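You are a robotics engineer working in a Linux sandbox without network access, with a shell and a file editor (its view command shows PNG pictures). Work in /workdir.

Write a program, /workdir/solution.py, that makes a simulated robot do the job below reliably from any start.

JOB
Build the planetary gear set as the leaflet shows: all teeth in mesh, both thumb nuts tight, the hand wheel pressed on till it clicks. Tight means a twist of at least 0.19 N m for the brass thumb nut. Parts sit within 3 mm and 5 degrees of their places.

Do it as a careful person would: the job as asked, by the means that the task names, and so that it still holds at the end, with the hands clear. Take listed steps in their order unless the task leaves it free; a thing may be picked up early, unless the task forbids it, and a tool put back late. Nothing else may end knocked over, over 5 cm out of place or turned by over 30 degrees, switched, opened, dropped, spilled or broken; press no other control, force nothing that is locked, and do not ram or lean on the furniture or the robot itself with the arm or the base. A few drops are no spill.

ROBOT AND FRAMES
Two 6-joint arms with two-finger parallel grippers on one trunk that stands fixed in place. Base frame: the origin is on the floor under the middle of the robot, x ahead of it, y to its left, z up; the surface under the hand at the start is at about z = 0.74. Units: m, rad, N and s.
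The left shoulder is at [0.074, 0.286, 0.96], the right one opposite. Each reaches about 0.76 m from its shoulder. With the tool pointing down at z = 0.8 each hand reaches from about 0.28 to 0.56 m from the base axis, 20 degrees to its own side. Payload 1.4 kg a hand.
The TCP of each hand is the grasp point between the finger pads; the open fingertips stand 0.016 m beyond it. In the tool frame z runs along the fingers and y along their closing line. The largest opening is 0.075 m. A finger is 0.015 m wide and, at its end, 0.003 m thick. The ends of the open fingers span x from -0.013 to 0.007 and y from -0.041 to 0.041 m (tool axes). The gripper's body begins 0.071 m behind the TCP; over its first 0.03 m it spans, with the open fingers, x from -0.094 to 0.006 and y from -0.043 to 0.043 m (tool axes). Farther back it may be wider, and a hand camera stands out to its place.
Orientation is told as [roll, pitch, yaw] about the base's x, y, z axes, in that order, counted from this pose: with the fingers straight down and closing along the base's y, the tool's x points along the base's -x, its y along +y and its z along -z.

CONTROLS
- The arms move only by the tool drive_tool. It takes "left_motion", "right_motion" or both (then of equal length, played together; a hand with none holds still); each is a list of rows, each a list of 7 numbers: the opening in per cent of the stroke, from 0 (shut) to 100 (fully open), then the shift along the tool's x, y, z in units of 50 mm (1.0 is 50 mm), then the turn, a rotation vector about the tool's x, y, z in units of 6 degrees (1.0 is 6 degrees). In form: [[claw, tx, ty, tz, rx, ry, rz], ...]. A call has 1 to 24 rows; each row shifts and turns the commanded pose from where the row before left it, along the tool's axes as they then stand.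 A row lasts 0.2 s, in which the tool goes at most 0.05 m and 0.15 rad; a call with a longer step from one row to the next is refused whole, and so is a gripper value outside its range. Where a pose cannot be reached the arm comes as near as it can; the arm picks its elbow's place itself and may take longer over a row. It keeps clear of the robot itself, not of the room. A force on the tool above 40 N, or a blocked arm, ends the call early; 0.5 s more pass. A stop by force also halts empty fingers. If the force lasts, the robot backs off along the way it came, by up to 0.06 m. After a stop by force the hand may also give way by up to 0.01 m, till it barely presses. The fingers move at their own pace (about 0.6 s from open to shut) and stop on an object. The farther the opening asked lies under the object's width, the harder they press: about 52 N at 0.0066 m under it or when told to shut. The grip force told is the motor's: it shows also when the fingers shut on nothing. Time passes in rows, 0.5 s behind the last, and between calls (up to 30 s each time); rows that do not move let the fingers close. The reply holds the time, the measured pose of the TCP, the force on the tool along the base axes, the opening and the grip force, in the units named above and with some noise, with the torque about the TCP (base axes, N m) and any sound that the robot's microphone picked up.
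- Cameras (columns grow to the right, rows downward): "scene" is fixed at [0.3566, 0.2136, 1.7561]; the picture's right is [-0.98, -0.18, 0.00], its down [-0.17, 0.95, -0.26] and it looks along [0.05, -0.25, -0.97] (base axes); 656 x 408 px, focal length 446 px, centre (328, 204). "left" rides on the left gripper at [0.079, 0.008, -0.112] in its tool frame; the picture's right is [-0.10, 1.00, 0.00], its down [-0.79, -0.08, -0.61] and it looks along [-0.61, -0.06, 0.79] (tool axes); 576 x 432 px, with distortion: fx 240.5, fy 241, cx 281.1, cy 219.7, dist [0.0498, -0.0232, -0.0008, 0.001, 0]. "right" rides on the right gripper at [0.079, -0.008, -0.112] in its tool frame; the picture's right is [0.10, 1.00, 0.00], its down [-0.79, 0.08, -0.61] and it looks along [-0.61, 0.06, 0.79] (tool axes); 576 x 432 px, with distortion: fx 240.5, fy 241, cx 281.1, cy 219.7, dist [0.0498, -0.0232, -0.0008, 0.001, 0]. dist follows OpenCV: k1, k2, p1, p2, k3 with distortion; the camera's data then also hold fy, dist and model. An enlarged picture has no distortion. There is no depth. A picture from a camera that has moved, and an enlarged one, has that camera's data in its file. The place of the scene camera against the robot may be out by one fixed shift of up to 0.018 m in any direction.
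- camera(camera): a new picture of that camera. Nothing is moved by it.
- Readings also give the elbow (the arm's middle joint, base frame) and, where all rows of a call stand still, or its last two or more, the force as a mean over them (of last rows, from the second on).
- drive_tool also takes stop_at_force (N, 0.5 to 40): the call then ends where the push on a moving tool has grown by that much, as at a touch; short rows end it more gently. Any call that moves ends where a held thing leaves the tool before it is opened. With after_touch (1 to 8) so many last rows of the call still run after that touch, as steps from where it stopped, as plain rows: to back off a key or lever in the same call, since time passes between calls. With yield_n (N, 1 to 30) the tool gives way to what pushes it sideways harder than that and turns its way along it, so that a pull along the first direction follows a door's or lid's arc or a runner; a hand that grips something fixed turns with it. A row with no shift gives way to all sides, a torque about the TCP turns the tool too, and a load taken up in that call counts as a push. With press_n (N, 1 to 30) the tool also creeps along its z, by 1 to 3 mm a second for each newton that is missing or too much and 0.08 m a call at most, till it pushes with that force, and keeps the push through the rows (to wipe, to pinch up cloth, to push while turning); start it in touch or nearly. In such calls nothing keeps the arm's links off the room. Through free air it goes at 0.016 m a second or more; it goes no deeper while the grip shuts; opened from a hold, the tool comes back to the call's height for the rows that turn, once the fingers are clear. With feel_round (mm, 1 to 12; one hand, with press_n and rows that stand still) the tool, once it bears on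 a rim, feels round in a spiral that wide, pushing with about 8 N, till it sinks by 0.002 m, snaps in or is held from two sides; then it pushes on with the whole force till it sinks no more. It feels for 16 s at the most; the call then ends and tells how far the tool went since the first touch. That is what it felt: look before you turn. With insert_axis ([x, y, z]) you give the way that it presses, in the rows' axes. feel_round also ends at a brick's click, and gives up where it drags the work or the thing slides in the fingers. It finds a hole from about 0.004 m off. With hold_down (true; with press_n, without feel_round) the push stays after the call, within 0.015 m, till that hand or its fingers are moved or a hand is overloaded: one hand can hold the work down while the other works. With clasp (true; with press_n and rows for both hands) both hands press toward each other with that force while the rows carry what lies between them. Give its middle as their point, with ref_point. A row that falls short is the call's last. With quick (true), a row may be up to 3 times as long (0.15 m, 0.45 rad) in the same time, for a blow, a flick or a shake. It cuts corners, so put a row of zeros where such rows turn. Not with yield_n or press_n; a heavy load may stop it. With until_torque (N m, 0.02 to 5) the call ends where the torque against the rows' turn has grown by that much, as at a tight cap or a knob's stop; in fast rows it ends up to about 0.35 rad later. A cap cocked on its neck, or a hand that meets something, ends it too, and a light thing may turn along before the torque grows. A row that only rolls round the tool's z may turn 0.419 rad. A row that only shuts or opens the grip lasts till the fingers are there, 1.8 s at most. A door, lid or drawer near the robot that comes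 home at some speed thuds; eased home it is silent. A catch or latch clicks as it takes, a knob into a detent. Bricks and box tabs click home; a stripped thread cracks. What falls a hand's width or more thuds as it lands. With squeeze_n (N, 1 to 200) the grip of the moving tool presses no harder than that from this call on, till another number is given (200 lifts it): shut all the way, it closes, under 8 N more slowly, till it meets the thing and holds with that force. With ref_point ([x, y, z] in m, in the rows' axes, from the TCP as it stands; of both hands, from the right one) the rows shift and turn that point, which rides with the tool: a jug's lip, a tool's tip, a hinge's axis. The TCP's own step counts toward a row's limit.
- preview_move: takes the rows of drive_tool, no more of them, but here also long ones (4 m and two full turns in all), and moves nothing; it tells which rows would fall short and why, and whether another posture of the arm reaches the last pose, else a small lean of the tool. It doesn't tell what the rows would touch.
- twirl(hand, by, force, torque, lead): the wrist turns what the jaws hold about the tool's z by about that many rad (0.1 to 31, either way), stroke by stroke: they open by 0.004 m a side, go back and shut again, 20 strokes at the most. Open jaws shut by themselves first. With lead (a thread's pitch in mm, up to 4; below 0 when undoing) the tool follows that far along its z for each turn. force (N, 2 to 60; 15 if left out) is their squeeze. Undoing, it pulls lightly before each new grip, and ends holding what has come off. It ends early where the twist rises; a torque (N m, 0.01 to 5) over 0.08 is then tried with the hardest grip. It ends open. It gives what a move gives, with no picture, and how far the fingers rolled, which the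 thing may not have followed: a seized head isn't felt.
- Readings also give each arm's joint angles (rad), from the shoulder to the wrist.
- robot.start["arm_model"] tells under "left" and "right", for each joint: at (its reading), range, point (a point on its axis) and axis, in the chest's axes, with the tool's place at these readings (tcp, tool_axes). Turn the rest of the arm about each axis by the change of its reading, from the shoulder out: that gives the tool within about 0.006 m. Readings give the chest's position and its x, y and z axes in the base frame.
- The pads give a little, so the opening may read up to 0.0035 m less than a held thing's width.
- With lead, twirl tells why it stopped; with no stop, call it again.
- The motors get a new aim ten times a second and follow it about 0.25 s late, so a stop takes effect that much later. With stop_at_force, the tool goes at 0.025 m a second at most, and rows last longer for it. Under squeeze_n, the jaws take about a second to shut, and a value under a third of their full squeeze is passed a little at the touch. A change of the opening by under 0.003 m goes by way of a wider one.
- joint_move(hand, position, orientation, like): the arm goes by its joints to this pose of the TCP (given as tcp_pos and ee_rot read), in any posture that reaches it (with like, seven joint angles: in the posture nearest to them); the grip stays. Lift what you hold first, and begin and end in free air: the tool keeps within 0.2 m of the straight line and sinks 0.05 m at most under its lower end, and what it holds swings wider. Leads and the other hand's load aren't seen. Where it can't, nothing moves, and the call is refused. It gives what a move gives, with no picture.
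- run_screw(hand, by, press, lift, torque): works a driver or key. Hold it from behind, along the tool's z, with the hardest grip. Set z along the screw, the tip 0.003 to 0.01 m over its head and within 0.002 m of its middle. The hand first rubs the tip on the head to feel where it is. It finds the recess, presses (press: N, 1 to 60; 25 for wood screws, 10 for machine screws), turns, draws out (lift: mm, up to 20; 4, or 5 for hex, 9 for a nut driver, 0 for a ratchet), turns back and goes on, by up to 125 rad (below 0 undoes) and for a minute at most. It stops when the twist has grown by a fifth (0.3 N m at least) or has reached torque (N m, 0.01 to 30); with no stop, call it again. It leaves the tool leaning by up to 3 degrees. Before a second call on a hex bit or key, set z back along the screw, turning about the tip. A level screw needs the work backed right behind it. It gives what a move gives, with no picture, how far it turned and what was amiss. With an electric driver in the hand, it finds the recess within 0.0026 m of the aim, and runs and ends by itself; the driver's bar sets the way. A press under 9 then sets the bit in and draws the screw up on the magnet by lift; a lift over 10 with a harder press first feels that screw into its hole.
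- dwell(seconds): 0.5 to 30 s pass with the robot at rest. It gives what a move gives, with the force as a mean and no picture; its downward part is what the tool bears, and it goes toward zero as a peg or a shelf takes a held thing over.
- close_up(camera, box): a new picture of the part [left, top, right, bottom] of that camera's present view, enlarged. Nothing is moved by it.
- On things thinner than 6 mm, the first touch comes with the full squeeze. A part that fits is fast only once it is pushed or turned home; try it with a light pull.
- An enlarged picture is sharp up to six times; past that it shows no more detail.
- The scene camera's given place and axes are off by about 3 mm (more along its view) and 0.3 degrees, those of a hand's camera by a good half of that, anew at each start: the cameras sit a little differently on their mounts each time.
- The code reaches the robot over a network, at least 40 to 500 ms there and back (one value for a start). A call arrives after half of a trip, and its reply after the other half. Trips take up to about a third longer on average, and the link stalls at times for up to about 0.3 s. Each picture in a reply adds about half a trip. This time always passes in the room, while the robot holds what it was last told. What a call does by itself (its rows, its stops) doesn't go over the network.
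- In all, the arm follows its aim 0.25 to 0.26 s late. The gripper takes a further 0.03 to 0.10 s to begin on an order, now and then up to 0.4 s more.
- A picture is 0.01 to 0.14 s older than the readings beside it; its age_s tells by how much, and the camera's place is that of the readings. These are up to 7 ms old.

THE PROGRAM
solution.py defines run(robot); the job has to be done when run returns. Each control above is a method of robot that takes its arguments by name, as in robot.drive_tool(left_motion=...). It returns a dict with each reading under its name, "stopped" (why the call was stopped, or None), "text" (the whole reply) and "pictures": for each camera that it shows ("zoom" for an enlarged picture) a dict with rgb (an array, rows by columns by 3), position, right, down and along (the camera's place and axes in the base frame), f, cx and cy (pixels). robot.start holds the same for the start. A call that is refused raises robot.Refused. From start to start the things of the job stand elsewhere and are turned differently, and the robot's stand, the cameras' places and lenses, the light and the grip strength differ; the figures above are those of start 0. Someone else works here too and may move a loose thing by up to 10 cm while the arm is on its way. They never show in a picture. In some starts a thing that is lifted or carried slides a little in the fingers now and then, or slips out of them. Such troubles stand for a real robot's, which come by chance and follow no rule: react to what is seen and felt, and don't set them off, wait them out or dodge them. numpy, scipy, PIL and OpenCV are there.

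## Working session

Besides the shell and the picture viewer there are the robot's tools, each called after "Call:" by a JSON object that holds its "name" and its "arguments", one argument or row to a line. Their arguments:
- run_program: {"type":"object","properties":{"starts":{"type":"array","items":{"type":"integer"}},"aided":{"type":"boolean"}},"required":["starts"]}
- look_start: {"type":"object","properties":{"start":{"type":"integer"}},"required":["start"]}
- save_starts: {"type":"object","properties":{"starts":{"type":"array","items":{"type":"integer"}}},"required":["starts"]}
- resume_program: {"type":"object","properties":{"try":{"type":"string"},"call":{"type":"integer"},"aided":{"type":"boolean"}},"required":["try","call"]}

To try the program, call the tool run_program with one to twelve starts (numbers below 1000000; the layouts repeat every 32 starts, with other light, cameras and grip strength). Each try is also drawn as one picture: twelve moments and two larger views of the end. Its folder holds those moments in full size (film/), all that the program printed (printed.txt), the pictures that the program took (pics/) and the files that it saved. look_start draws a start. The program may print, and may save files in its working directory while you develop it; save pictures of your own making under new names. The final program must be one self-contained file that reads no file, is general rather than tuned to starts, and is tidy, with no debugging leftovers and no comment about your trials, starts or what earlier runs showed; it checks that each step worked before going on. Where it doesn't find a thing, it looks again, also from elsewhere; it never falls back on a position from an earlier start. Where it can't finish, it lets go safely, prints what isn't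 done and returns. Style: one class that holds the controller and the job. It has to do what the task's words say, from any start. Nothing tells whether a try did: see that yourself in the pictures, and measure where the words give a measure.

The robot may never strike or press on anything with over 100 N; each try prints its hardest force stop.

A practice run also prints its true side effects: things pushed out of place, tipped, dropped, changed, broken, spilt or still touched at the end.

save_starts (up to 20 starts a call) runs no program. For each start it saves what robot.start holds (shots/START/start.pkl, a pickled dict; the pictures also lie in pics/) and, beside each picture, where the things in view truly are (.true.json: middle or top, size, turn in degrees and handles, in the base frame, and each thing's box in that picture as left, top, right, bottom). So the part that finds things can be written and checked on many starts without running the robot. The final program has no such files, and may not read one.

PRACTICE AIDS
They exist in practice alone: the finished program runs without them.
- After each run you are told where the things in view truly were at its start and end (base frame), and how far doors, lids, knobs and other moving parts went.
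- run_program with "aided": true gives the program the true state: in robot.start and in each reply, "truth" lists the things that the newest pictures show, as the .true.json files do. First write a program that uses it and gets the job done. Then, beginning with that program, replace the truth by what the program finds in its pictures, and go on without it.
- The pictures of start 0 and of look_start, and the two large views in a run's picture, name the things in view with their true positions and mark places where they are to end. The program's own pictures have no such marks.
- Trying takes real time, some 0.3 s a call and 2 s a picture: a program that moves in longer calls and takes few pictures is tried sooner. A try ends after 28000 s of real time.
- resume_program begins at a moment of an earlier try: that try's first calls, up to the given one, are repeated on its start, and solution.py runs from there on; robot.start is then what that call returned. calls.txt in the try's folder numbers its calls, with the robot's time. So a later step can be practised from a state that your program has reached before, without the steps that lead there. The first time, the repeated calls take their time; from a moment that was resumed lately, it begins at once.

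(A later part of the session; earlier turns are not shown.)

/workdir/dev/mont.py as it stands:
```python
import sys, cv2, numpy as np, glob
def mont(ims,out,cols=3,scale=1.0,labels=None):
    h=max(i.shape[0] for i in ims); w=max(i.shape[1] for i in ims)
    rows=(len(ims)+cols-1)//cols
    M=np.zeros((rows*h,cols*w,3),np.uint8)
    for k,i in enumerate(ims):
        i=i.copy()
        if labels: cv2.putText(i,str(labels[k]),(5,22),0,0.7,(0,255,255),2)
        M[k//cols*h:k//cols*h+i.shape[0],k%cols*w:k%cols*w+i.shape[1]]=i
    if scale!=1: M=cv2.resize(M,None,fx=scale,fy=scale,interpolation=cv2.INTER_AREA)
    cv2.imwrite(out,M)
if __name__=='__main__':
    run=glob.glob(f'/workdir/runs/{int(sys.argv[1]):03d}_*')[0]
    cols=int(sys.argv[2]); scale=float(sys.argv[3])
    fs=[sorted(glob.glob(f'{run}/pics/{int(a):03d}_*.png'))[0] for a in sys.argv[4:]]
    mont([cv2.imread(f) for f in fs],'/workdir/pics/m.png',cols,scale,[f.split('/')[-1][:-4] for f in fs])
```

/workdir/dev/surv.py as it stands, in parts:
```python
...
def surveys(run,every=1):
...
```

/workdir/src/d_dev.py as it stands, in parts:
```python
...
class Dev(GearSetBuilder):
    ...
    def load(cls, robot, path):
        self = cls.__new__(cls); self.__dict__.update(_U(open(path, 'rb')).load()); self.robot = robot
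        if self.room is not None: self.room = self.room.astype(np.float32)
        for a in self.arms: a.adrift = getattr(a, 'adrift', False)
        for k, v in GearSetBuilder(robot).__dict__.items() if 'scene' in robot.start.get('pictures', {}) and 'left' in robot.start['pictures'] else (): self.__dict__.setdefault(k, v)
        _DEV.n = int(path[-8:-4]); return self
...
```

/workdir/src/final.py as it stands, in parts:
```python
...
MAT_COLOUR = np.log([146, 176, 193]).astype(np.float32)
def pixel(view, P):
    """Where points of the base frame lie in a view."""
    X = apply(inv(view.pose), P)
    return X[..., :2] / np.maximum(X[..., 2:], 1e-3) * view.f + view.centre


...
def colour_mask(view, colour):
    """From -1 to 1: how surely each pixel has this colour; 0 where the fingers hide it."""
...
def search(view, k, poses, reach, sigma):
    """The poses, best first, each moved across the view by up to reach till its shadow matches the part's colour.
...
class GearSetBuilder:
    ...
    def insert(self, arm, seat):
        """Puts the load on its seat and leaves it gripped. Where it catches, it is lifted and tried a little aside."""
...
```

```bash
cd /workdir; sed -n 1,60p runs/029_start132/log.txt | cut -c1-330
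```

```text
DROPS AT {0, 3}
STATE 0 t 0.0 22:25:22
[0-6] survey (600.7 33.4 740.0 yaw 33.0 lean 0.0) th(544,-159|0.97) pl(637,-233|0.89) sp(579,-2|0.42) sp(624,26|0.37) cpu 1.7
   [7] plate 0.72/647 d [-29.  -28.1  12.2] r [ 0.1 -0.3 -2. ] at (571.6 5.4 752.2 yaw 31.0 lean 0.3) TRUE [ -0.5 -10.2 -12.2] tilt 0
[7-10] survey (586.2 11.7 740.0 yaw 33.0 lean 0.0) th(534,-175|0.94) pl(624,-248|0.89) sp(568,-22|0.45) sp(612,5|0.36) cpu 1.4
   [15] plate 0.94/885 d [ -9.8 -38.2  20.8] r [-4.8  0.5 -1.2] at (576.5 -26.6 760.8 yaw 31.7 lean 4.8) TRUE [ -4.3  19.3 -20.7] tilt 0
   [17] plate 0.96/854 d [-6.4  1.5 -4.4] r [ 0.6  1.3 -0.2] at (579.9 13.2 735.6 yaw 32.9 lean 1.4) TRUE [ -9.6 -18.3   4.4] tilt 0
   [19] plate 0.96/642 d [-0.7 -2.1  1.3] r [-0.2 -0.1 -0.3] at (585.5 9.6 741.3 yaw 32.7 lean 0.2) TRUE [-14.4 -14.6  -1.3] tilt 0
   [21] plate 0.91/602 d [1.2 2.7 2.3] r [ 0.3  0.  -0. ] at (587.5 14.4 742.3 yaw 33.0 lean 0.3) TRUE [-16.6 -19.2  -2.3] tilt 0
   [23] plate 0.85/486 d [-0.1  2.   0.4] r [0.2 0.1 0.2] at (586.2 13.7 740.4 yaw 33.2 lean 0.3) TRUE [-15.3 -18.6  -0.4] tilt 0
   [25] plate 0.97/694 d [-0.9  3.  -0.6] r [ 0.2 -0.1  0.2] at (585.4 14.7 739.4 yaw 33.2 lean 0.2) TRUE [-14.4 -19.6   0.6] tilt 0
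   [27] plate 0.94/863 d [-0.2 -2.3 -0.3] r [-0.1 -0.1 -0. ] at (586.0 9.4 739.7 yaw 33.0 lean 0.1) TRUE [-15.  -14.4   0.3] tilt 0
   [29] plate 0.93/863 d [ 1.2 -0.2 -0.3] r [-0.1  0.1  0. ] at (587.4 11.5 739.7 yaw 33.0 lean 0.2) TRUE [-16.4 -16.6   0.3] tilt 0
   [31] plate 0.97/641 d [-1.2 -2.8  0.7] r [-0.1  0.2 -0.1] at (585.1 8.9 740.7 yaw 32.9 lean 0.2) TRUE [-14.1 -14.   -0.7] tilt 0
   [33] plate 0.91/800 d [ 0.7 -0.1  0. ] r [-0.1  0.1  0.1] at (586.9 11.5 740.0 yaw 33.1 lean 0.1) TRUE [-15.9 -16.6  -0. ] tilt 0
   [35] plate 0.88/652 d [ 0.2 -1.7  1.3] r [ 0.1  0.1 -0.2] at (586.5 10.0 741.3 yaw 32.8 lean 0.2) TRUE [-15.6 -14.9  -1.3] tilt 0
   [37] plate 0.95/835 d [-0.1 -0.3  0.4] r [ 0.1 -0.1 -0.1] at (586.1 11.4 740.4 yaw 32.9 lean 0.2) TRUE [-15.1 -16.3  -0.4] tilt 0
[10-37] calibrate_arm left base [18.6 -2.2 -4.4] [ 0.1 -0.  -0.1] q [ 1.9 -0.6 -0.2  3.7  1.4 -1.5] sag [1.2 0.5 2.4] cam [0.2 1.8 0.7] [0.3 0.  0. ] cpu 9.9
   [44] plate 0.93/811 d [-19.3 -18.4   0.9] r [ 0.   0.8 -1.6] at (566.9 -6.7 740.9 yaw 31.4 lean 0.8) TRUE [ 3.7  1.5 -0.9] tilt 0
   [46] plate 0.94/870 d [-3.3  3.2 -6.4] r [ 0.4  0.7 -0.2] at (583.0 14.8 733.6 yaw 32.8 lean 0.8) TRUE [-12.4 -19.8   6.4] tilt 0
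   [48] plate 0.92/827 d [-1.1 -1.6 -1.7] r [-0.   0.5 -0. ] at (585.2 10.1 738.3 yaw 33.0 lean 0.5) TRUE [-14.4 -15.3   1.7] tilt 0
   [50] plate 0.90/754 d [ 2.5 -2.5 -2.2] r [-0.1 -0.2 -0.1] at (588.8 9.2 737.8 yaw 32.9 lean 0.2) TRUE [-17.7 -14.2   2.2] tilt 0
   [52] plate 0.91/820 d [-0.8 -1.5 -2.2] r [-0.1  0.1 -0. ] at (585.5 10.1 737.8 yaw 33.0 lean 0.2) TRUE [-14.5 -15.2   2.2] tilt 0
   [54] plate 0.91/762 d [1.2 1.6 0.2] r [0.7 0.2 0.2] at (587.5 13.3 740.2 yaw 33.2 lean 0.7) TRUE [-16.7 -18.1  -0.2] tilt 0
   [56] plate 0.94/822 d [ 0.1 -0.4  0.9] r [ 0.1 -0.1  0. ] at (586.4 11.3 740.9 yaw 33.0 lean 0.2) TRUE [-15.3 -16.2  -0.9] tilt 0
   [58] plate 0.88/662 d [-2.1  0.3  1.1] r [ 0.  -0.2  0.2] at (584.1 12.0 741.1 yaw 33.2 lean 0.2) TRUE [-13.  -16.9  -1.1] tilt 0
   [60] plate 0.93/732 d [ 0.1 -2.  -1.6] r [ 0.  -0.1  0.2] at (586.4 9.7 738.4 yaw 33.2 lean 0.1) TRUE [-15.3 -14.7   1.6] tilt 0
   [62] plate 0.92/809 d [1.1 1.3 0.9] r [ 0.2 -0.2  0.1] at (587.4 13.0 740.9 yaw 33.1 lean 0.3) TRUE [-16.4 -17.8  -0.9] tilt 0
   [64] plate 0.85/638 d [ 1.3  2.5 -0.1] r [ 0.4 -0.1  0.2] at (587.6 14.2 739.9 yaw 33.2 lean 0.4) TRUE [-16.7 -19.    0.1] tilt 0
   [66] plate 0.91/781 d [ 1.4 -0.8 -0.2] r [ 0.  -0.  -0.1] at (587.6 10.8 739.8 yaw 32.9 lean 0.0) TRUE [-16.6 -15.8   0.2] tilt 0
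[37-66] calibrate_arm right base [26.8 -6.3 -2.2] [-0.2 -0.4  0.9] q [ 1.2 -0.3  0.3 -0.9 -0.1 -0.7] sag [1.  0.4 0.9] cam [ 0.1 -0.1  2.7] [-0.   0.1  0.1] cpu 9.9
   [69] plate 0.95/872 d [-15.7  -8.1   1.2] r [ 0.1 -0.2 -2. ] at (570.6 3.5 741.2 yaw 31.0 lean 0.2) TRUE [ 0.5 -8.4 -1.2] tilt 0
A step has failed: the plate was moved.
STATE 69 t 136.6 22:28:52
[69-72] survey (571.2 5.2 740.0 yaw 33.0 lean 0.0) th(534,-175|0.93) pl(473,-174|0.89) pl(624,-248|0.89) ha(430,-259|0.87) sp(566,-24|0.55) sp(575,18|0.36) cpu 1.2
[72-72] work_place (571.2 5.2 740.0 yaw 33.0 lean 0.0) strain 2.66 cpu 0.1
   [77] sun gear 0.93/324 d [ 1.5  0.7 -0.4] r [ 0.  -0.2 -1. ] at (379.4 204.4 739.6 yaw -1.0 lean 0.2) TRUE [ -8.3 -10.4   0.6] tilt 0
   [80] sun gear 0.93/325 d [-0.1 -0.5 -0.5] r [ 0.1 -0.2 -0.1] at (379.3 203.9 739.1 yaw -31.1 lean 0.2) TRUE [-8.2 -9.9  1.1] tilt 0
[80-80] settle err [0.2 0.1 1.6] 0.5 lead [-0.1  0.4 -1.1] cpu 0.0
[80-82] descend err [-0.9  0.  -0.1] 0.6 lead [ 0.4  0.3 -1.3] cpu 0.0
[82-83] settle err [0.2 0.4 0. ] 0.6 lead [ 0.1 -0.  -1.3] cpu 0.0
   [86] sun gear 0.88/211 d [ 0.3 -0.3  0.2] r [ 0.1 -0.  -0.3] at (377.1 204.2 757.0 yaw -31.4 lean 0.4) TRUE [ -8.2 -10.2   0.2] tilt 0
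[77-86] take sun gear lean 0 (0, 1, 30) cost 6.1 w 13.4 cpu 0.4
[75-86] pick sun gear left tilt 30 cost 6.1 w 13.4 cpu 0.7
DROP sun gear t 0.70 (520.8 75.2 817.4 yaw -48.8 lean 0.2) from plate 86
A step has failed: the left hand has lost its hold.
STATE 88 t 162.6 22:29:28
[91-96] survey (571.2 5.2 740.0 yaw 33.0 lean 0.0) sp(345,130|0.99) th(534,-175|0.93) pl(473,-174|0.89) pl(624,-248|0.89) sp(350,315|0.91) ha(430,-259|0.87) th(481,117|0.76) ri(552,237|0.74) br(420,-28|0.66) cpu 1.5
   [99] FALLEN sun gear 0.28/42 at (475.9 52.6 793.3 yaw -31.7 lean 112.5) low 769.9 TRUE [-37.2 100.1 -20.2] tilt 0
A step has failed: the sun gear is not where it fell.
STATE 99 t 182.0 22:30:01
[102-107] survey (571.2 5.2 740.0 yaw 33.0 lean 0.0) sp(345,130|0.99) th(534,-175|0.93) pl(473,-174|0.90) pl(624,-248|0.89) sp(350,315|0.91) ha(430,-259|0.87) th(481,117|0.76) ri(552,237|0.74) br(420,-28|0.66) cpu 1.2
   [110] FALLEN sun gear 0.27/78 at (522.2 62.4 752.2 yaw -49.2 lean 30.0) low 742.1 TRUE [-66.6 102.4  -8.8] tilt 0
A step has failed: the sun gear is not where it fell.
STATE 110 t 206.7 22:30:42
[113-118] survey (571.2 5.2 740.0 yaw 33.0 lean 0.0) sp(345,130|0.99) th(534,-175|0.93) pl(473,-174|0.89) pl(624,-248|0.89) sp(350,315|0.91) ha(430,-259|0.87) th(481,117|0.76) ri(552,237|0.74) br(420,-28|0.66) cpu 1.6
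   [121] FALLEN sun gear 0.17/63 at (521.4 75.9 743.3 yaw -47.5 lean 0.9) low 743.0 TRUE [-74.7  97.   -3.1] tilt 0
A step has failed: the sun gear is not where it fell.
STATE 121 t 233.2 22:31:17
[124-129] survey (571.2 5.2 740.0 yaw 33.0 lean 0.0) sp(345,130|0.99) th(534,-175|0.93) pl(473,-174|0.89) pl(624,-248|0.89) sp(350,315|0.91) ha(430,-259|0.87) th(481,117|0.76) ri(552,237|0.74) br(420,-28|0.66) cpu 1.8
```

```bash
cd /workdir; sed -n 44,160p runs/029_start130/log.txt | cut -c1-200 | grep -v "survey\|^STATE"; sed -n 462,490p runs/029_start130/log.txt | cut -c1-200 | grep -v "survey\|^STATE"
```

```text
[71-83] pick spacer sleeve left tilt 0 cost 0.1 w 14.8 cpu 0.7
   [85] spacer sleeve 0.91/62 d [ 0.1 -0.9 -0.3] r [-0.9 -1.1 -0. ] at (461.9 139.1 815.6 yaw -30.0 lean 1.6) TRUE [-3.7  5.6  2.6] tilt 2
[86-89] descend err [-0.7  0.4  0.3] 0.3 lead [-1.   0.1 -4. ] cpu 0.0
[83-92] put_down (460.0 140.0 740.0 yaw -30.0 lean 0.0) tool [-8.3 -0.2 -0.1] r 431 cpu 0.1
[96-96] work_place (400.0 -10.0 740.0 yaw 88.8 lean 0.0) strain 0.02 cpu 0.2
[96-96] free_spot thumb nut (440.0 -160.0 740.0 yaw -60.0 lean 0.0) cpu 0.6
   [98] thumb nut 0.98/233 d [0.5 0.2 1.7] r [-0.2  0.1  0.6] at (352.0 -83.8 741.7 yaw 0.6 lean 0.3) TRUE [-3.1  4.7 -1.7] tilt 0
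   [101] thumb nut 0.98/228 d [-0.3  0.9 -0.3] r [-0.1  0.3  0.1] at (351.7 -82.9 741.4 yaw 40.7 lean 0.3) TRUE [-2.8  3.8 -1.4] tilt 0
[101-101] settle err [1.  0.5 2.4] 0.3 lead [-0.7 -1.4 -2.2] cpu 0.0
[101-103] descend err [-0.4 -0.1 -0.3] 0.3 lead [-0.3 -0.3 -2.2] cpu 0.0
[103-104] settle err [-0.7  0.5 -0.1] 0.2 lead [ 0.4 -0.7 -2.1] cpu 0.0
   [107] thumb nut 0.99/155 d [ 0.4  0.1 -0.3] r [0.  0.7 0. ] at (350.9 -83.5 758.6 yaw 40.8 lean 1.3) TRUE [-3.   3.4 -1.6] tilt 0
[98-107] take thumb nut lean 0 (1, 0, 0) cost 0.1 w 24.3 cpu 0.3
[96-107] pick thumb nut right tilt 0 cost 0.1 w 24.3 cpu 0.7
   [108] !! stopped in row 8 (right hand): the held thing left the tool; the commanded pose is now the measured one | ["right joints allow a turn about the tool's z of: [1.92, -2.269]", 'stopped in ro
A step has failed: the right hand has lost its hold.
   [120] FALLEN thumb nut 0.92/264 at (304.5 -25.5 755.1 yaw -86.8 lean 178.7) low 740.8 TRUE [-2.4  5.6 -1.1] tilt 180
   [125] thumb nut 0.93/242 d [-0.3 -0.9 -0. ] r [ 0.5 -1.  -0.6] at (304.2 -26.4 755.1 yaw -86.2 lean 179.3) TRUE [-2.1  6.4 -1.1] tilt 180
   [128] thumb nut 0.95/244 d [ 0.7 -1.6 -0.5] r [ 0.3  0.4 -0. ] at (304.8 -28.0 754.6 yaw -86.8 lean 179.7) TRUE [-2.8  8.  -0.6] tilt 180
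[128-129] settle err [-1.3  0.2 -0.9] 0.2 lead [ 1.  -1.5 -0. ] cpu 0.0
[129-131] descend err [ 0.9 -0.8 -0.1] 0.1 lead [ 1.1  0.1 -0.4] cpu 0.0
[131-132] settle err [ 0.3 -0.2  0.4] 0.2 lead [ 0.8  0.3 -0.8] cpu 0.0
A step has failed: the fingers did not close on the thumb nut.
   [143] FALLEN thumb nut 0.91/262 at (315.1 1.9 755.0 yaw 2.3 lean 179.4) low 740.8 TRUE [-2.1  5.2 -1. ] tilt 180
   [145] thumb nut 0.98/217 d [-1.2  0.7 -0.1] r [ 0.6 -0.   0.4] at (313.9 2.6 754.9 yaw 2.0 lean 179.5) TRUE [-0.8  4.4 -0.9] tilt 180
   [148] thumb nut 0.95/70 d [ 0.2 -0.4 -1.5] r [-0.7 -0.8  1. ] at (314.1 2.2 753.4 yaw 1.4 lean 178.6) TRUE [-0.9  4.8  0.6] tilt 180
[148-148] settle err [-0.7  1.4  2.5] 1.1 lead [ 0.6 -1.1 -1. ] cpu 0.0
[148-150] descend err [ 0.1  1.1 -0.4] 0.5 lead [ 2.3 -1.8  1.2] cpu 0.0
[150-151] settle err [0.5 0.3 0.5] 0.5 lead [ 1.8 -2.   0.7] cpu 0.0
   [154] thumb nut 0.80/159 d [ 0.8 -1.  -1.1] r [0.3 1.6 1. ] at (312.7 4.0 768.1 yaw 1.3 lean 179.9) TRUE [-1.7  5.   0.9] tilt 180
[145-154] take thumb nut lean 179 (0, None, 50) cost 41.4 w 24.5 cpu 0.4
   [155] !! stopped in row 7 (left hand): the held thing left the tool; the commanded pose is now the measured one | ["left joints allow a turn about the tool's z of: [1.745, -2.443]", 'stopped in row
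A step has failed: the left hand has lost its hold.
   [167] FALLEN thumb nut 0.90/258 at (314.6 2.6 755.1 yaw -5.9 lean 178.5) low 740.8 TRUE [-1.5  5.5 -1.2] tilt 180
   [169] thumb nut 0.97/215 d [-0.3  1.4 -0.3] r [ 1.   0.8 -0.6] at (314.3 4.0 754.8 yaw -5.3 lean 179.5) TRUE [-1.3  4.  -0.8] tilt 180
   [172] thumb nut 0.92/71 d [-0.7  0.3 -1.3] r [-0.9 -0.  -1.5] at (313.6 4.3 753.5 yaw -4.4 lean 179.3) TRUE [-0.5  3.8  0.5] tilt 180
[172-173] settle err [-0.9  0.4 -1.7] 0.3 lead [-0.6  0.3 -0.5] cpu 0.0
[173-175] descend err [-0.8  0.3 -0.2] 0.4 lead [ 0.4 -1.5 -0.7] cpu 0.0
[175-176] settle err [-0.1 -0.3  0.1] 0.3 lead [ 0.5 -1.2 -0.7] cpu 0.0
   [179] thumb nut 0.87/175 d [ 2.1 -3.3 -0.8] r [ 0.4  0.8 -0.1] at (314.1 2.9 770.3 yaw -5.8 lean 179.8) TRUE [-2.1  6.1  0.7] tilt 180
[169-179] take thumb nut lean 179 (0, None, 50) cost 41.3 w 24.4 cpu 0.4
   [181] thumb nut 0.91/184 d [-0.4  0.2 -0.5] r [-0.  -0.4 -0.2] at (312.2 247.1 828.5 yaw 28.9 lean 95.4) TRUE [-3.3  3.1  0.1] tilt 95
[182-185] descend err [0.1 0.2 1.8] 0.5 lead [-0.   1.8 -1.4] cpu 0.0
[179-188] put_down (313.0 248.9 753.8 yaw 29.3 lean 94.9) tool [-45.1  34.8  -0.1] r 258 cpu 0.2
   [194] FALLEN thumb nut 0.93/242 at (316.3 249.6 751.5 yaw 33.5 lean 90.0) low 738.8 TRUE [-4.4  3.6  1.5] tilt 90
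   [196] thumb nut 0.98/226 d [-0.4  0.7  1.2] r [-0.3 -0.2  0.1] at (315.9 250.3 752.8 yaw 33.9 lean 90.4) TRUE [-4.   2.9  0.3] tilt 90
   [199] thumb nut 0.98/230 d [-0.   0.5 -0.3] r [-0.6 -0.5  0.2] at (315.9 250.8 752.5 yaw 34.6 lean 91.1) TRUE [-4.   2.3  0.6] tilt 90
[199-199] settle err [-1.3 -0.1  1.9] 1.0 lead [ 1.4 -0.6 -1.3] cpu 0.0
[199-201] descend err [ 0.5 -1.1  0.2] 0.2 lead [-0.  -0.2 -0.6] cpu 0.0
[201-203] settle err [ 0.   0.6 -0.5] 0.3 lead [ 0.9  0.2 -0.1] cpu 0.0
   [206] thumb nut 0.88/147 d [-0.   1.  -0.4] r [-0.6 -0.5 -0.6] at (312.9 251.4 770.9 yaw 35.1 lean 91.7) TRUE [-4.   2.8  0.3] tilt 90
[196-206] take thumb nut lean 91 (0, None, 50) cost 3.2 w 24.5 cpu 0.4
   [207] !! stopped in row 7 (left hand): the held thing left the tool; the commanded pose is now the measured one | ["left joints allow a turn about the tool's z of: [1.222, -3.142]", 'stopped in row
A step has failed: the left hand has lost its hold.
   [218] FALLEN thumb nut 0.97/278 at (319.5 178.9 754.4 yaw -93.0 lean 179.7) low 740.4 TRUE [-3.5  4.  -0.4] tilt 180
   [220] thumb nut 0.98/263 d [-0.3  0.2  0.7] r [ 0.2  0.1 -0.1] at (319.2 179.1 755.1 yaw -92.9 lean 179.8) TRUE [-3.3  3.9 -1.1] tilt 180
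   [223] thumb nut 0.04/11 d [ 0.9 -0.2  0. ] r [0. 0. 0.] at (320.1 178.9 755.1 yaw -93.1 lean 179.8) TRUE [ 37.9 -66.9  -1.1] tilt 180
A step has failed: the thumb nut is not where it was.
   [232] FALLEN thumb nut 0.94/273 at (360.7 107.3 754.8 yaw 7.0 lean 179.6) low 740.7 TRUE [-2.6  4.8 -0.8] tilt 180
   [236] thumb nut 0.95/247 d [-1.1 -1.8  0.2] r [ 0.8 -0.   0.1] at (359.6 105.4 755.0 yaw 6.9 lean 179.3) TRUE [-1.5  6.5 -1. ] tilt 180
   [239] thumb nut 0.93/238 d [ 0.9  0.3 -0.8] r [-0.5  0.3  0.5] at (360.5 105.8 754.2 yaw 6.5 lean 179.8) TRUE [-2.4  6.2 -0.2] tilt 180
[239-239] settle err [-1.1  1.8  2.5] 0.4 lead [ 0.2 -2.2 -1.8] cpu 0.0
[239-241] descend err [-1.3 -0.1 -0.2] 0.3 lead [ 2.  -2.1 -1.8] cpu 0.0
[241-243] settle err [-0.4 -0.1 -0.9] 0.4 lead [ 3.2 -1.3 -0.9] cpu 0.0
   [246] thumb nut 0.96/169 d [ 2.5  4.4 -0.1] r [-1.   1.6 -8.6] at (359.6 108.4 768.2 yaw 15.6 lean 178.2) TRUE [ 2.2  8.8 -6.2] tilt 157
[236-246] take thumb nut lean 180 (1, None, 50) cost 43.2 w 23.2 cpu 0.4
   [247] !! stopped in row 1 (right hand): the held thing left the tool; the commanded pose is now the measured one | ["right joints allow a turn about the tool's z of: [2.094, -2.094]", 'stopped in r
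A step has failed: the right hand has lost its hold.
   [259] FALLEN thumb nut 0.97/278 at (357.3 148.5 754.3 yaw 1.0 lean 179.7) low 740.3 TRUE [-3.3  4.5 -0.3] tilt 180
   [261] thumb nut 0.96/247 d [-1.1  1.4 -0.2] r [-0.3 -0.2  0.2] at (356.2 149.9 754.1 yaw 0.8 lean 179.9) TRUE [-2.1  3.1 -0.1] tilt 180
   [264] thumb nut 0.95/244 d [-0.7  0.2 -1.1] r [0.6 0.3 0.3] at (355.5 150.1 752.9 yaw 0.8 lean 179.4) TRUE [-1.5  2.8  1.1] tilt 180
[264-265] settle err [-1.5  0.2 -1.1] 0.1 lead [-1.1 -1.   0.8] cpu 0.0
[265-267] descend err [-0.4  0.7 -0.2] 0.3 lead [ 1.2 -1.4  1.3] cpu 0.0
[267-268] settle err [-0.3 -0.   0.3] 0.3 lead [ 1.5 -1.4  1. ] cpu 0.0
   [271] thumb nut 0.99/191 d [ 3.5 -2.4 -0.6] r [-0.4  1.3 -6.7] at (357.7 149.6 768.7 yaw 7.8 lean 178.8) TRUE [-3.8  4.4  1.3] tilt 179
[261-271] take thumb nut lean 179 (0, None, 50) cost 41.4 w 24.2 cpu 0.4
   [273] thumb nut 0.91/174 d [-0.4  0.1 -0.5] r [ 0.1 -0.1 -0.3] at (312.5 247.9 827.0 yaw 26.1 lean 96.9) TRUE [-2.7  4.3  0.9] tilt 97
[274-277] descend err [-0.7 -0.   1.5] 0.7 lead [ 0.2  1.2 -0. ] cpu 0.0
[271-280] put_down (313.2 248.3 754.2 yaw 26.0 lean 96.4) tool [-44.7  34.6  -0.2] r 258 cpu 0.2
   [286] FALLEN thumb nut 0.92/239 at (311.9 246.2 752.2 yaw 32.9 lean 90.1) low 739.4 TRUE [-4.1  3.9  0.8] tilt 90
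   [288] thumb nut 0.98/226 d [-0.   0.7  0.5] r [-0.1  0.3  0.4] at (311.9 246.9 752.7 yaw 32.4 lean 90.4) TRUE [-4.1  3.2  0.3] tilt 90
   [291] thumb nut 0.99/233 d [-0.   0.7 -0.3] r [-0.5  0.6  0.4] at (311.8 247.6 752.4 yaw 31.4 lean 91.2) TRUE [-4.   2.6  0.7] tilt 90
[291-291] settle err [-0.6  0.5 -0.3] 1.1 lead [ 0.7 -1.3  0.9] cpu 0.0
[291-293] descend err [-0.   0.3  0.5] 0.5 lead [-0.2 -1.   1.1] cpu 0.0
[293-295] settle err [-0.1 -0.6 -1.1] 0.4 lead [ 1.1 -0.6  2.1] cpu 0.0
   [298] thumb nut 0.90/146 d [ 0.7  0.5 -0.5] r [-1.2  0.1  0.1] at (309.9 247.7 767.9 yaw 31.6 lean 91.8) TRUE [-4.   2.5  1.3] tilt 90
[288-298] take thumb nut lean 91 (0, None, 50) cost 3.2 w 24.4 cpu 0.4
   [300] thumb nut 0.90/142 d [-0.7 -0.8 -0.7] r [ 3.3 -1.9  0. ] at (311.9 274.1 813.8 yaw 137.3 lean 3.4) TRUE [-2.6  3.8  0.2] tilt 5
[301-304] descend err [0.8 0.5 2.1] 0.4 lead [-0.1 -0.9 -0.3] cpu 0.0
[298-307] put_down (311.5 274.2 740.7 yaw 137.3 lean 6.0) tool [-0.2 34.9 -0.2] r 253 cpu 0.2
[311-311] work_place (400.0 -10.0 740.0 yaw 88.8 lean 0.0) strain 0.02 cpu 0.3
   [314] plate 0.75/518 d [ 0.4 -0.   0.9] r [ 0.3  0.  -0.1] at (483.7 -16.0 740.9 yaw 88.7 lean 0.3) TRUE [-2.9  5.  -0.9] tilt 0
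   [317] plate 0.80/500 d [0.1 0.1 0.8] r [ 0.2  0.  -0.1] at (483.8 -15.9 740.8 yaw 88.6 lean 0.2) TRUE [-3.   4.9 -0.8] tilt 0
[317-317] settle err [0.1 0.7 2.8] 0.3 lead [-0.2 -0.7 -2.8] cpu 0.0
[914-917] settle err [ 0.2  0.4 -0.2] 1.5 lead [-4.1  0.2 -3.3] cpu 0.0
   [919] !! stopped in row 7 (left hand): the torque grew by the amount asked; the commanded pose is now the measured one | ["left joints allow a turn about the tool's z of: [2.967, -1.222]", 'stopped
[918-937] stroke True z 20.0 est 0.0 M [-0.07, 0.02, 0.28] F [1.6, 0.9, 8.7] cpu 0.1
   [941] plate 0.76/802 d [ 1.8  2.9 -0.1] r [-0.3  0.2 -3.8] at (409.3 -5.1 739.9 yaw 99.2 lean 0.4) TRUE [-2.1  5.   0.1] tilt 0
[940-942] sits thumb nut True ['0.95/230', '0.94/231', '0.60/230', '0.49/230', '0.38/229'] cpu 2.5
   [950] thumb nut 0.98/230 d [ 0.3 -0.5  1.2] r [-0.2  0.2  0.5] at (427.5 -253.2 741.2 yaw 0.5 lean 0.3) TRUE [-2.6  5.2 -1.2] tilt 0
   [953] thumb nut 0.99/231 d [-0.1  0.4  0. ] r [-0.1  0.4  0.1] at (427.5 -252.8 741.2 yaw 0.6 lean 0.4) TRUE [-2.5  4.8 -1.2] tilt 0
[953-954] settle err [-2.3  0.1 -2.6] 0.2 lead [-1.6 -2.1  0.1] cpu 0.0
[954-956] descend err [1.2 0.4 1.3] 0.7 lead [-3.  -3.  -3.7] cpu 0.0
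[956-959] settle err [ 0.7  0.2 -0.7] 0.5 lead [-1.9 -2.6 -1.3] cpu 0.0
   [962] thumb nut 0.99/155 d [ 0.6  0.1 -0.2] r [ 0.1  0.7 -0.1] at (428.0 -251.7 758.0 yaw 0.5 lean 1.2) TRUE [-3.1  4.7 -1. ] tilt 1
[950-962] take thumb nut lean 0 (1, 0, 0) cost 2.1 w 24.2 cpu 0.4
[948-962] pick thumb nut right tilt 0 cost 2.1 w 24.2 cpu 0.6
   [963] !! stopped in row 10 (right hand): the held thing left the tool; the commanded pose is now the measured one | ["right joints allow a turn about the tool's z of: [2.094, -1.92]", 'stopped in r
A step has failed: the right hand has lost its hold.
   [975] FALLEN thumb nut 0.92/261 at (431.9 -123.1 755.8 yaw -1.7 lean 179.0) low 741.5 TRUE [-2.9  6.  -1.8] tilt 180
   [977] thumb nut 0.91/235 d [ 1.1 -3.   0. ] r [-0.1 -1.  -0. ] at (433.0 -126.2 755.8 yaw -1.7 lean 179.2) TRUE [-3.9  9.1 -1.8] tilt 180
   [980] thumb nut 0.93/239 d [ 0.4  0.  -0.5] r [ 0.1 -0.  -0. ] at (433.4 -126.2 755.2 yaw -1.7 lean 179.1) TRUE [-4.4  9.1 -1.2] tilt 180
[980-980] settle err [0.5 0.2 3.5] 0.4 lead [-0.9 -0.2 -2.9] cpu 0.0
[980-982] descend err [-0.8 -0.1  0.3] 0.3 lead [-0.2 -0.3 -3.4] cpu 0.0
[982-983] settle err [-0.8 -0.1 -0.5] 0.1 lead [ 0.6 -0.3 -2.9] cpu 0.0
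A step has failed: the fingers did not close on the thumb nut.
   [995] FALLEN thumb nut 0.95/232 at (434.4 -115.7 756.1 yaw 52.7 lean 179.1) low 741.9 TRUE [-2.5  5.6 -2.1] tilt 180
```

```bash
cd /workdir; cat > dev/scn.py <<'EOF'
"""scn.py RUN:START NTH : the masks of a survey"""
import sys; sys.path.insert(0,'/workdir/dev')
from surv import *
for i,(n,s,views,T) in enumerate(surveys(sys.argv[1])):
    if i==int(sys.argv[2]): break
print(n,'cast',s.scene.cast.round(2).tolist())
ims=[v.rgb[...,::-1] for v in views]+[cv2.cvtColor(np.uint8(colour_mask(v,'mat')*127+128),cv2.COLOR_GRAY2BGR) for v in views]
mont(ims,'/workdir/pics/m.png',3,0.7,['']*6)
for t in T:
    uv=[(v,pixel(v,t['centre'])) for v in views]; uv=[(v,u) for v,u in uv if (u>0).all() and (u<v.size).all()]
    if uv: v,u=uv[0]; r,g,b=v.log[int(u[1])+(25 if 'plate' in t['name'] else 0),int(u[0])]; print(t['name'],'b-r %.2f g-r %.2f light %.2f'%(b-r,g-r,g-MAT_COLOUR[1]))
EOF
python3 dev/scn.py 29:132 0
```

```text
72 cast [0.029999999329447746, -0.0, -0.0]
gear plate b-r 0.05 g-r 0.01 light -0.59
sun gear b-r -0.02 g-r 0.00 light -1.44
planet gear b-r -0.04 g-r -0.01 light -0.78
planet gear b-r -0.04 g-r 0.01 light -1.42
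planet gear b-r 0.83 g-r 1.34 light -0.91
planet gear b-r 0.68 g-r 1.22 light -1.13
ring gear b-r 0.27 g-r 0.18 light 0.01
spacer sleeve b-r -0.07 g-r -0.03 light -1.67
spacer sleeve b-r -0.04 g-r -0.02 light -1.19
gear bridge b-r 0.01 g-r 0.01 light -0.73
brass thumb nut b-r -0.96 g-r -0.13 light -1.17
brass thumb nut b-r -0.03 g-r -0.01 light -1.32
hand wheel b-r -1.32 g-r -1.13 light -0.99
```

View /workdir/pics/m.png

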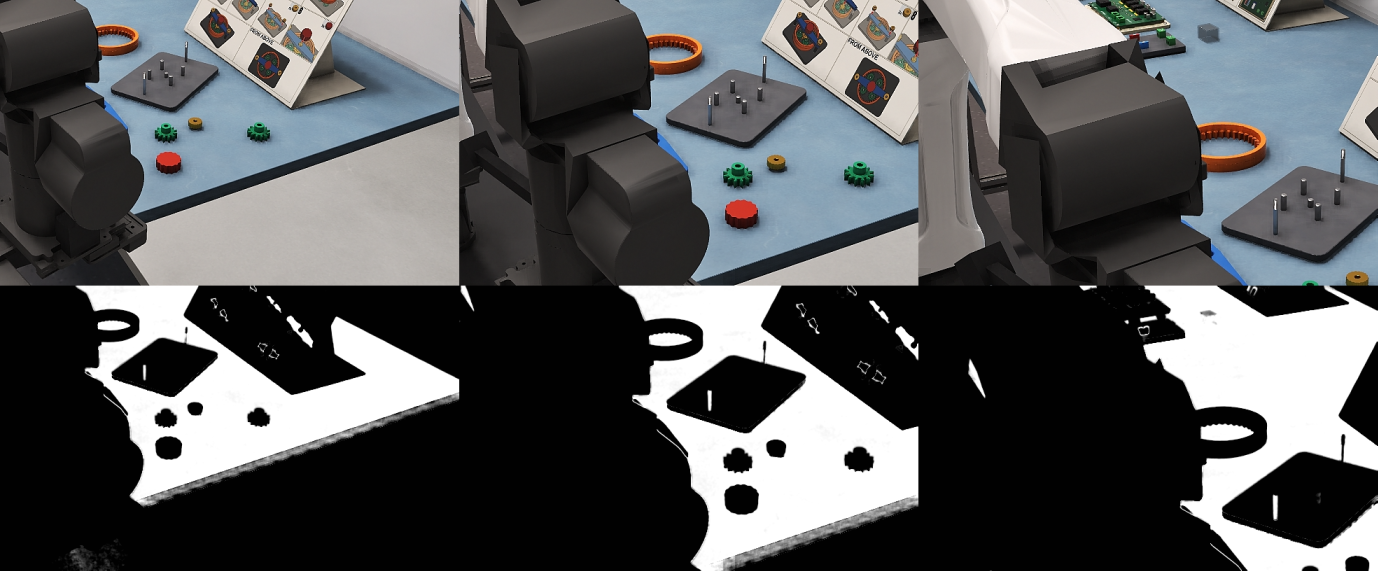

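Call:
{"name": "save_starts", "arguments": {
  "starts": [132,160,161,162,163,164,165,166,167,168,169,170,171,172,173,174,175,192,193,194]
}}

```text
shots/132: start.pkl, pics/000_scene.true.json, pics/000_right.true.json, pics/000_left.true.json
shots/160: start.pkl, pics/000_scene.true.json, pics/000_right.true.json, pics/000_left.true.json
shots/161: start.pkl, pics/000_scene.true.json, pics/000_right.true.json, pics/000_left.true.json
shots/162: start.pkl, pics/000_scene.true.json, pics/000_right.true.json, pics/000_left.true.json
shots/163: start.pkl, pics/000_scene.true.json, pics/000_right.true.json, pics/000_left.true.json
shots/164: start.pkl, pics/000_scene.true.json, pics/000_right.true.json, pics/000_left.true.json
shots/165: start.pkl, pics/000_scene.true.json, pics/000_right.true.json, pics/000_left.true.json
shots/166: start.pkl, pics/000_scene.true.json, pics/000_right.true.json, pics/000_left.true.json
shots/167: start.pkl, pics/000_scene.true.json, pics/000_right.true.json, pics/000_left.true.json
shots/168: start.pkl, pics/000_scene.true.json, pics/000_right.true.json, pics/000_left.true.json
shots/169: start.pkl, pics/000_scene.true.json, pics/000_right.true.json, pics/000_left.true.json
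shots/170: start.pkl, pics/000_scene.true.json, pics/000_right.true.json, pics/000_left.true.json
shots/171: start.pkl, pics/000_scene.true.json, pics/000_right.true.json, pics/000_left.true.json
shots/172: start.pkl, pics/000_scene.true.json, pics/000_right.true.json, pics/000_left.true.json
shots/173: start.pkl, pics/000_scene.true.json, pics/000_right.true.json, pics/000_left.true.json
shots/174: start.pkl, pics/000_scene.true.json, pics/000_right.true.json, pics/000_left.true.json
shots/175: start.pkl, pics/000_scene.true.json, pics/000_right.true.json, pics/000_left.true.json
shots/192: start.pkl, pics/000_scene.true.json, pics/000_right.true.json, pics/000_left.true.json
shots/193: start.pkl, pics/000_scene.true.json, pics/000_right.true.json, pics/000_left.true.json
shots/194: start.pkl, pics/000_scene.true.json, pics/000_right.true.json, pics/000_left.true.json
```

Call:
{"name": "save_starts", "arguments": {
  "starts": [195,196,197,198,199,200,201,202,203,204,205,206,207,224,225,226,227,228,229,230]
}}

```text
shots/195: start.pkl, pics/000_scene.true.json, pics/000_right.true.json, pics/000_left.true.json
shots/196: start.pkl, pics/000_scene.true.json, pics/000_right.true.json, pics/000_left.true.json
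shots/197: start.pkl, pics/000_scene.true.json, pics/000_right.true.json, pics/000_left.true.json
shots/198: start.pkl, pics/000_scene.true.json, pics/000_right.true.json, pics/000_left.true.json
shots/199: start.pkl, pics/000_scene.true.json, pics/000_right.true.json, pics/000_left.true.json
shots/200: start.pkl, pics/000_scene.true.json, pics/000_right.true.json, pics/000_left.true.json
shots/201: start.pkl, pics/000_scene.true.json, pics/000_right.true.json, pics/000_left.true.json
shots/202: start.pkl, pics/000_scene.true.json, pics/000_right.true.json, pics/000_left.true.json
shots/203: start.pkl, pics/000_scene.true.json, pics/000_right.true.json, pics/000_left.true.json
shots/204: start.pkl, pics/000_scene.true.json, pics/000_right.true.json, pics/000_left.true.json
shots/205: start.pkl, pics/000_scene.true.json, pics/000_right.true.json, pics/000_left.true.json
shots/206: start.pkl, pics/000_scene.true.json, pics/000_right.true.json, pics/000_left.true.json
shots/207: start.pkl, pics/000_scene.true.json, pics/000_right.true.json, pics/000_left.true.json
shots/224: start.pkl, pics/000_scene.true.json, pics/000_right.true.json, pics/000_left.true.json
shots/225: start.pkl, pics/000_scene.true.json, pics/000_right.true.json, pics/000_left.true.json
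shots/226: start.pkl, pics/000_scene.true.json, pics/000_right.true.json, pics/000_left.true.json
shots/227: start.pkl, pics/000_scene.true.json, pics/000_right.true.json, pics/000_left.true.json
shots/228: start.pkl, pics/000_scene.true.json, pics/000_right.true.json, pics/000_left.true.json
shots/229: start.pkl, pics/000_scene.true.json, pics/000_right.true.json, pics/000_left.true.json
shots/230: start.pkl, pics/000_scene.true.json, pics/000_right.true.json, pics/000_left.true.json
```

```bash
cd /workdir; cat > dev/cams.py <<'EOF'
import glob,json,re,numpy as np
seen={}
for f in glob.glob('/workdir/runs/*/pics/000_scene.json')+glob.glob('/workdir/shots/*/pics/*scene.json'):
    s=int(re.search(r'(?:start|shots/)(\d+)/',f)[1]); j=json.load(open(f)); seen[s]=j
for s,j in sorted(seen.items(),key=lambda a:a[1]['position'][2]):
    print(s,s%32,np.round(j['position'],2).tolist(),np.round(j['along'],2).tolist(),round(j['f']),round(2*j['cx']),round(2*j['cy']))
EOF
python3 dev/cams.py
```

```text
39 7 [0.3, 0.94, 1.1] [0.17, -0.95, -0.26] 560 656 408
194 2 [0.07, -0.64, 1.38] [0.49, 0.61, -0.62] 560 656 408
132 4 [-0.01, -1.03, 1.39] [0.41, 0.8, -0.43] 560 656 408
229 5 [0.28, -0.79, 1.46] [0.13, 0.75, -0.65] 512 656 408
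196 4 [0.24, 0.65, 1.47] [0.29, -0.64, -0.71] 500 656 408
2 2 [0.27, -0.64, 1.48] [0.21, 0.7, -0.69] 484 656 408
6 6 [0.23, -0.57, 1.48] [0.27, 0.61, -0.75] 472 656 408
166 6 [0.2, -0.5, 1.54] [0.26, 0.57, -0.78] 418 656 408
165 5 [0.26, -0.71, 1.55] [0.17, 0.66, -0.74] 490 656 408
226 2 [0.23, -0.98, 1.61] [0.19, 0.78, -0.6] 560 656 408
206 14 [0.13, 0.25, 1.72] [0.33, -0.27, -0.91] 516 656 408
4 4 [0.11, -0.1, 1.72] [0.28, 0.1, -0.95] 372 656 408
230 6 [0.25, 0.32, 1.73] [0.13, -0.29, -0.95] 560 656 408
9 9 [0.6, 0.3, 1.74] [-0.07, -0.27, -0.96] 339 656 408
96 0 [0.19, 0.31, 1.74] [0.22, -0.38, -0.9] 474 656 408
197 5 [0.2, -1.01, 1.74] [0.19, 0.71, -0.68] 560 656 408
224 0 [0.09, 0.18, 1.74] [0.4, -0.25, -0.88] 549 656 408
162 2 [0.33, -0.27, 1.74] [0.22, 0.23, -0.95] 506 656 408
163 3 [0.36, 0.19, 1.75] [0.1, -0.2, -0.98] 431 656 408
110 14 [0.23, 0.24, 1.75] [0.21, -0.25, -0.95] 511 656 408
137 9 [0.33, 0.14, 1.75] [0.22, -0.02, -0.98] 394 656 408
0 0 [0.36, 0.21, 1.76] [0.05, -0.25, -0.97] 446 656 408
167 7 [0.17, 0.33, 1.76] [0.15, -0.31, -0.94] 542 656 408
201 9 [0.35, 0.12, 1.76] [0.19, -0.1, -0.98] 440 656 408
131 3 [0.32, 0.07, 1.76] [0.13, -0.11, -0.99] 437 656 408
41 9 [0.4, 0.3, 1.76] [0.04, -0.24, -0.97] 358 656 408
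100 4 [0.29, 0.15, 1.76] [0.09, -0.2, -0.98] 470 656 408
228 4 [0.24, 0.08, 1.76] [0.17, -0.17, -0.97] 477 656 408
164 4 [0.31, 0.16, 1.76] [0.07, -0.19, -0.98] 472 656 408
202 10 [0.31, -0.32, 1.76] [0.16, 0.35, -0.92] 490 656 408
160 0 [0.24, 0.28, 1.76] [0.16, -0.34, -0.93] 464 656 408
170 10 [0.22, 0.28, 1.76] [0.24, -0.28, -0.93] 459 656 408
109 13 [0.29, -0.36, 1.76] [0.15, 0.31, -0.94] 485 656 408
195 3 [0.32, 0.2, 1.77] [0.14, -0.21, -0.97] 460 656 408
107 11 [0.16, 0.12, 1.77] [0.31, -0.15, -0.94] 490 656 408
37 5 [0.39, -0.43, 1.77] [0.04, 0.32, -0.95] 448 656 408
5 5 [0.38, -0.42, 1.77] [0.05, 0.31, -0.95] 437 656 408
35 3 [0.31, 0.19, 1.77] [0.15, -0.2, -0.97] 465 656 408
8 8 [0.19, 0.22, 1.77] [0.22, -0.34, -0.92] 560 656 408
172 12 [0.24, 0.2, 1.78] [0.21, -0.12, -0.97] 436 656 408
32 0 [0.15, -0.01, 1.78] [0.24, 0.08, -0.97] 384 656 408
103 7 [0.22, 0.28, 1.78] [0.1, -0.25, -0.96] 529 656 408
15 15 [0.2, 0.29, 1.78] [0.22, -0.33, -0.92] 499 656 408
204 12 [0.33, 0.23, 1.78] [0.09, -0.19, -0.98] 469 656 408
227 3 [0.37, 0.18, 1.78] [0.09, -0.18, -0.98] 448 656 408
129 1 [0.25, -0.16, 1.79] [0.13, 0.31, -0.94] 416 656 408
171 11 [0.29, -0.2, 1.79] [0.19, 0.17, -0.97] 445 656 408
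75 11 [0.24, 0.05, 1.79] [0.21, -0.07, -0.97] 448 656 408
12 12 [0.25, 0.11, 1.8] [0.14, -0.15, -0.98] 446 656 408
200 8 [0.2, 0.22, 1.8] [0.19, -0.32, -0.93] 560 656 408
42 10 [0.31, 0.18, 1.8] [0.14, -0.19, -0.97] 448 656 408
128 0 [0.25, 0.12, 1.8] [0.22, -0.22, -0.95] 482 656 408
10 10 [0.32, 0.08, 1.8] [0.11, -0.02, -0.99] 393 656 408
138 10 [0.29, 0.11, 1.8] [0.14, -0.17, -0.98] 441 656 408
205 13 [0.26, 0.32, 1.8] [0.11, -0.33, -0.94] 479 656 408
199 7 [0.07, -0.28, 1.8] [0.26, 0.32, -0.91] 560 656 408
43 11 [0.27, -0.35, 1.81] [0.16, 0.31, -0.94] 440 656 408
173 13 [0.32, -0.25, 1.81] [0.13, 0.21, -0.97] 475 656 408
193 1 [0.12, 0.18, 1.82] [0.23, -0.09, -0.97] 426 656 408
135 7 [0.1, -0.25, 1.82] [0.25, 0.31, -0.92] 492 656 408
1 1 [0.18, 0.28, 1.82] [0.17, -0.2, -0.97] 467 656 408
203 11 [0.21, -0.19, 1.83] [0.23, 0.05, -0.97] 477 656 408
133 5 [0.28, 0.0, 1.83] [0.18, -0.07, -0.98] 458 656 408
174 14 [0.18, -0.11, 1.83] [0.24, 0.05, -0.97] 483 656 408
168 8 [0.26, 0.04, 1.83] [0.16, -0.18, -0.97] 545 656 408
45 13 [0.26, 0.18, 1.83] [0.24, -0.21, -0.95] 560 656 408
66 2 [0.25, -0.17, 1.84] [0.16, 0.02, -0.99] 470 656 408
13 13 [0.3, -0.0, 1.84] [0.08, -0.08, -0.99] 456 656 408
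105 9 [0.68, 0.76, 1.88] [-0.11, -0.55, -0.83] 560 656 408
69 5 [0.39, -0.89, 1.89] [0.02, 0.62, -0.79] 560 656 408
3 3 [0.19, 0.38, 2.03] [0.2, -0.29, -0.94] 560 656 408
142 14 [0.26, -0.37, 2.04] [0.18, 0.32, -0.93] 560 656 408
169 9 [0.62, 0.55, 2.04] [-0.07, -0.4, -0.91] 522 656 408
198 6 [0.18, -0.33, 2.04] [0.17, 0.3, -0.94] 560 656 408
192 0 [0.16, 0.33, 2.06] [0.2, -0.31, -0.93] 560 656 408
98 2 [0.02, 0.2, 2.07] [0.38, -0.15, -0.91] 560 656 408
14 14 [0.17, -0.21, 2.07] [0.23, 0.18, -0.96] 560 656 408
130 2 [0.22, -0.35, 2.07] [0.24, 0.22, -0.94] 560 656 408
140 12 [0.07, 0.29, 2.08] [0.24, -0.23, -0.94] 560 656 408
136 8 [-0.02, 0.27, 2.08] [0.4, -0.26, -0.88] 560 656 408
34 2 [0.14, -0.2, 2.09] [0.27, 0.14, -0.95] 560 656 408
36 4 [0.15, 0.19, 2.12] [0.18, -0.19, -0.96] 560 656 408
11 11 [0.15, -0.12, 2.14] [0.21, 0.05, -0.98] 560 656 408
207 15 [0.14, 0.18, 2.16] [0.23, -0.19, -0.95] 560 656 408
161 1 [0.07, 0.28, 2.16] [0.23, -0.15, -0.96] 560 656 408
175 15 [0.13, 0.01, 2.18] [0.23, -0.08, -0.97] 560 656 408
7 7 [0.02, -0.03, 2.19] [0.29, 0.06, -0.95] 560 656 408
225 1 [0.05, 0.06, 2.24] [0.24, -0.03, -0.97] 560 656 408
```

```bash
cd /workdir; python3 - <<'EOF'
import sys,glob,cv2; sys.path.insert(0,'dev')
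from mont import mont
S=[132,194,39,229,196,226,197,165,166,69,105,6]
ims=[cv2.imread((glob.glob(f'shots/{s}/pics/000_scene.png')+glob.glob(f'runs/*_start{s}/pics/000_scene.png'))[0]) for s in S]
mont(ims,'pics/m.png',3,0.85,[str(s) for s in S])
EOF
python3 - <<'EOF'
import pickle,glob,numpy as np
for s in [132,194,229,196,226,197,165,166,160,161]:
    d=pickle.load(open(f'/workdir/shots/{s}/start.pkl','rb')); print(s,d['left_tcp_pos'],d['left_elbow'],d['right_tcp_pos'],d['right_elbow'])
EOF
```

```text
132 [0.2671, 0.0547, 0.9592] [0.1315, 0.2331, 1.2125] [0.3033, -0.1384, 1.0171] [0.1313, -0.2608, 1.2165]
194 [0.2582, 0.0917, 1.0139] [0.1149, 0.2579, 1.2207] [0.356, -0.1702, 0.957] [0.1635, -0.2616, 1.2058]
229 [0.2681, 0.0501, 0.9591] [0.1317, 0.2292, 1.2131] [0.3707, -0.2976, 0.9582] [0.1645, -0.2987, 1.2113]
196 [0.2651, 0.0626, 1.0105] [0.1282, 0.2358, 1.2135] [0.2981, -0.149, 1.018] [0.1188, -0.2662, 1.2195]
226 [0.3213, 0.0957, 0.957] [0.1549, 0.2337, 1.2055] [0.3051, -0.1357, 0.9575] [0.1309, -0.2576, 1.2172]
197 [0.2668, 0.0582, 0.9907] [0.1292, 0.2329, 1.2152] [0.3054, -0.2499, 1.0083] [0.1022, -0.2931, 1.2237]
165 [0.2715, 0.0297, 0.9591] [0.1428, 0.212, 1.2028] [0.315, -0.2376, 1.0235] [0.1158, -0.2892, 1.2199]
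166 [0.3044, 0.1368, 0.9584] [0.1286, 0.2615, 1.2176] [0.3162, -0.1033, 0.9583] [0.1467, -0.2402, 1.2099]
160 [0.2894, 0.4213, 0.9573] [0.1053, 0.3174, 1.2214] [0.3353, -0.2068, 0.9582] [0.1375, -0.2786, 1.2149]
161 [0.3252, 0.2203, 0.9572] [0.1299, 0.2819, 1.2188] [0.2691, -0.0407, 0.9585] [0.1373, -0.2236, 1.2047]
```

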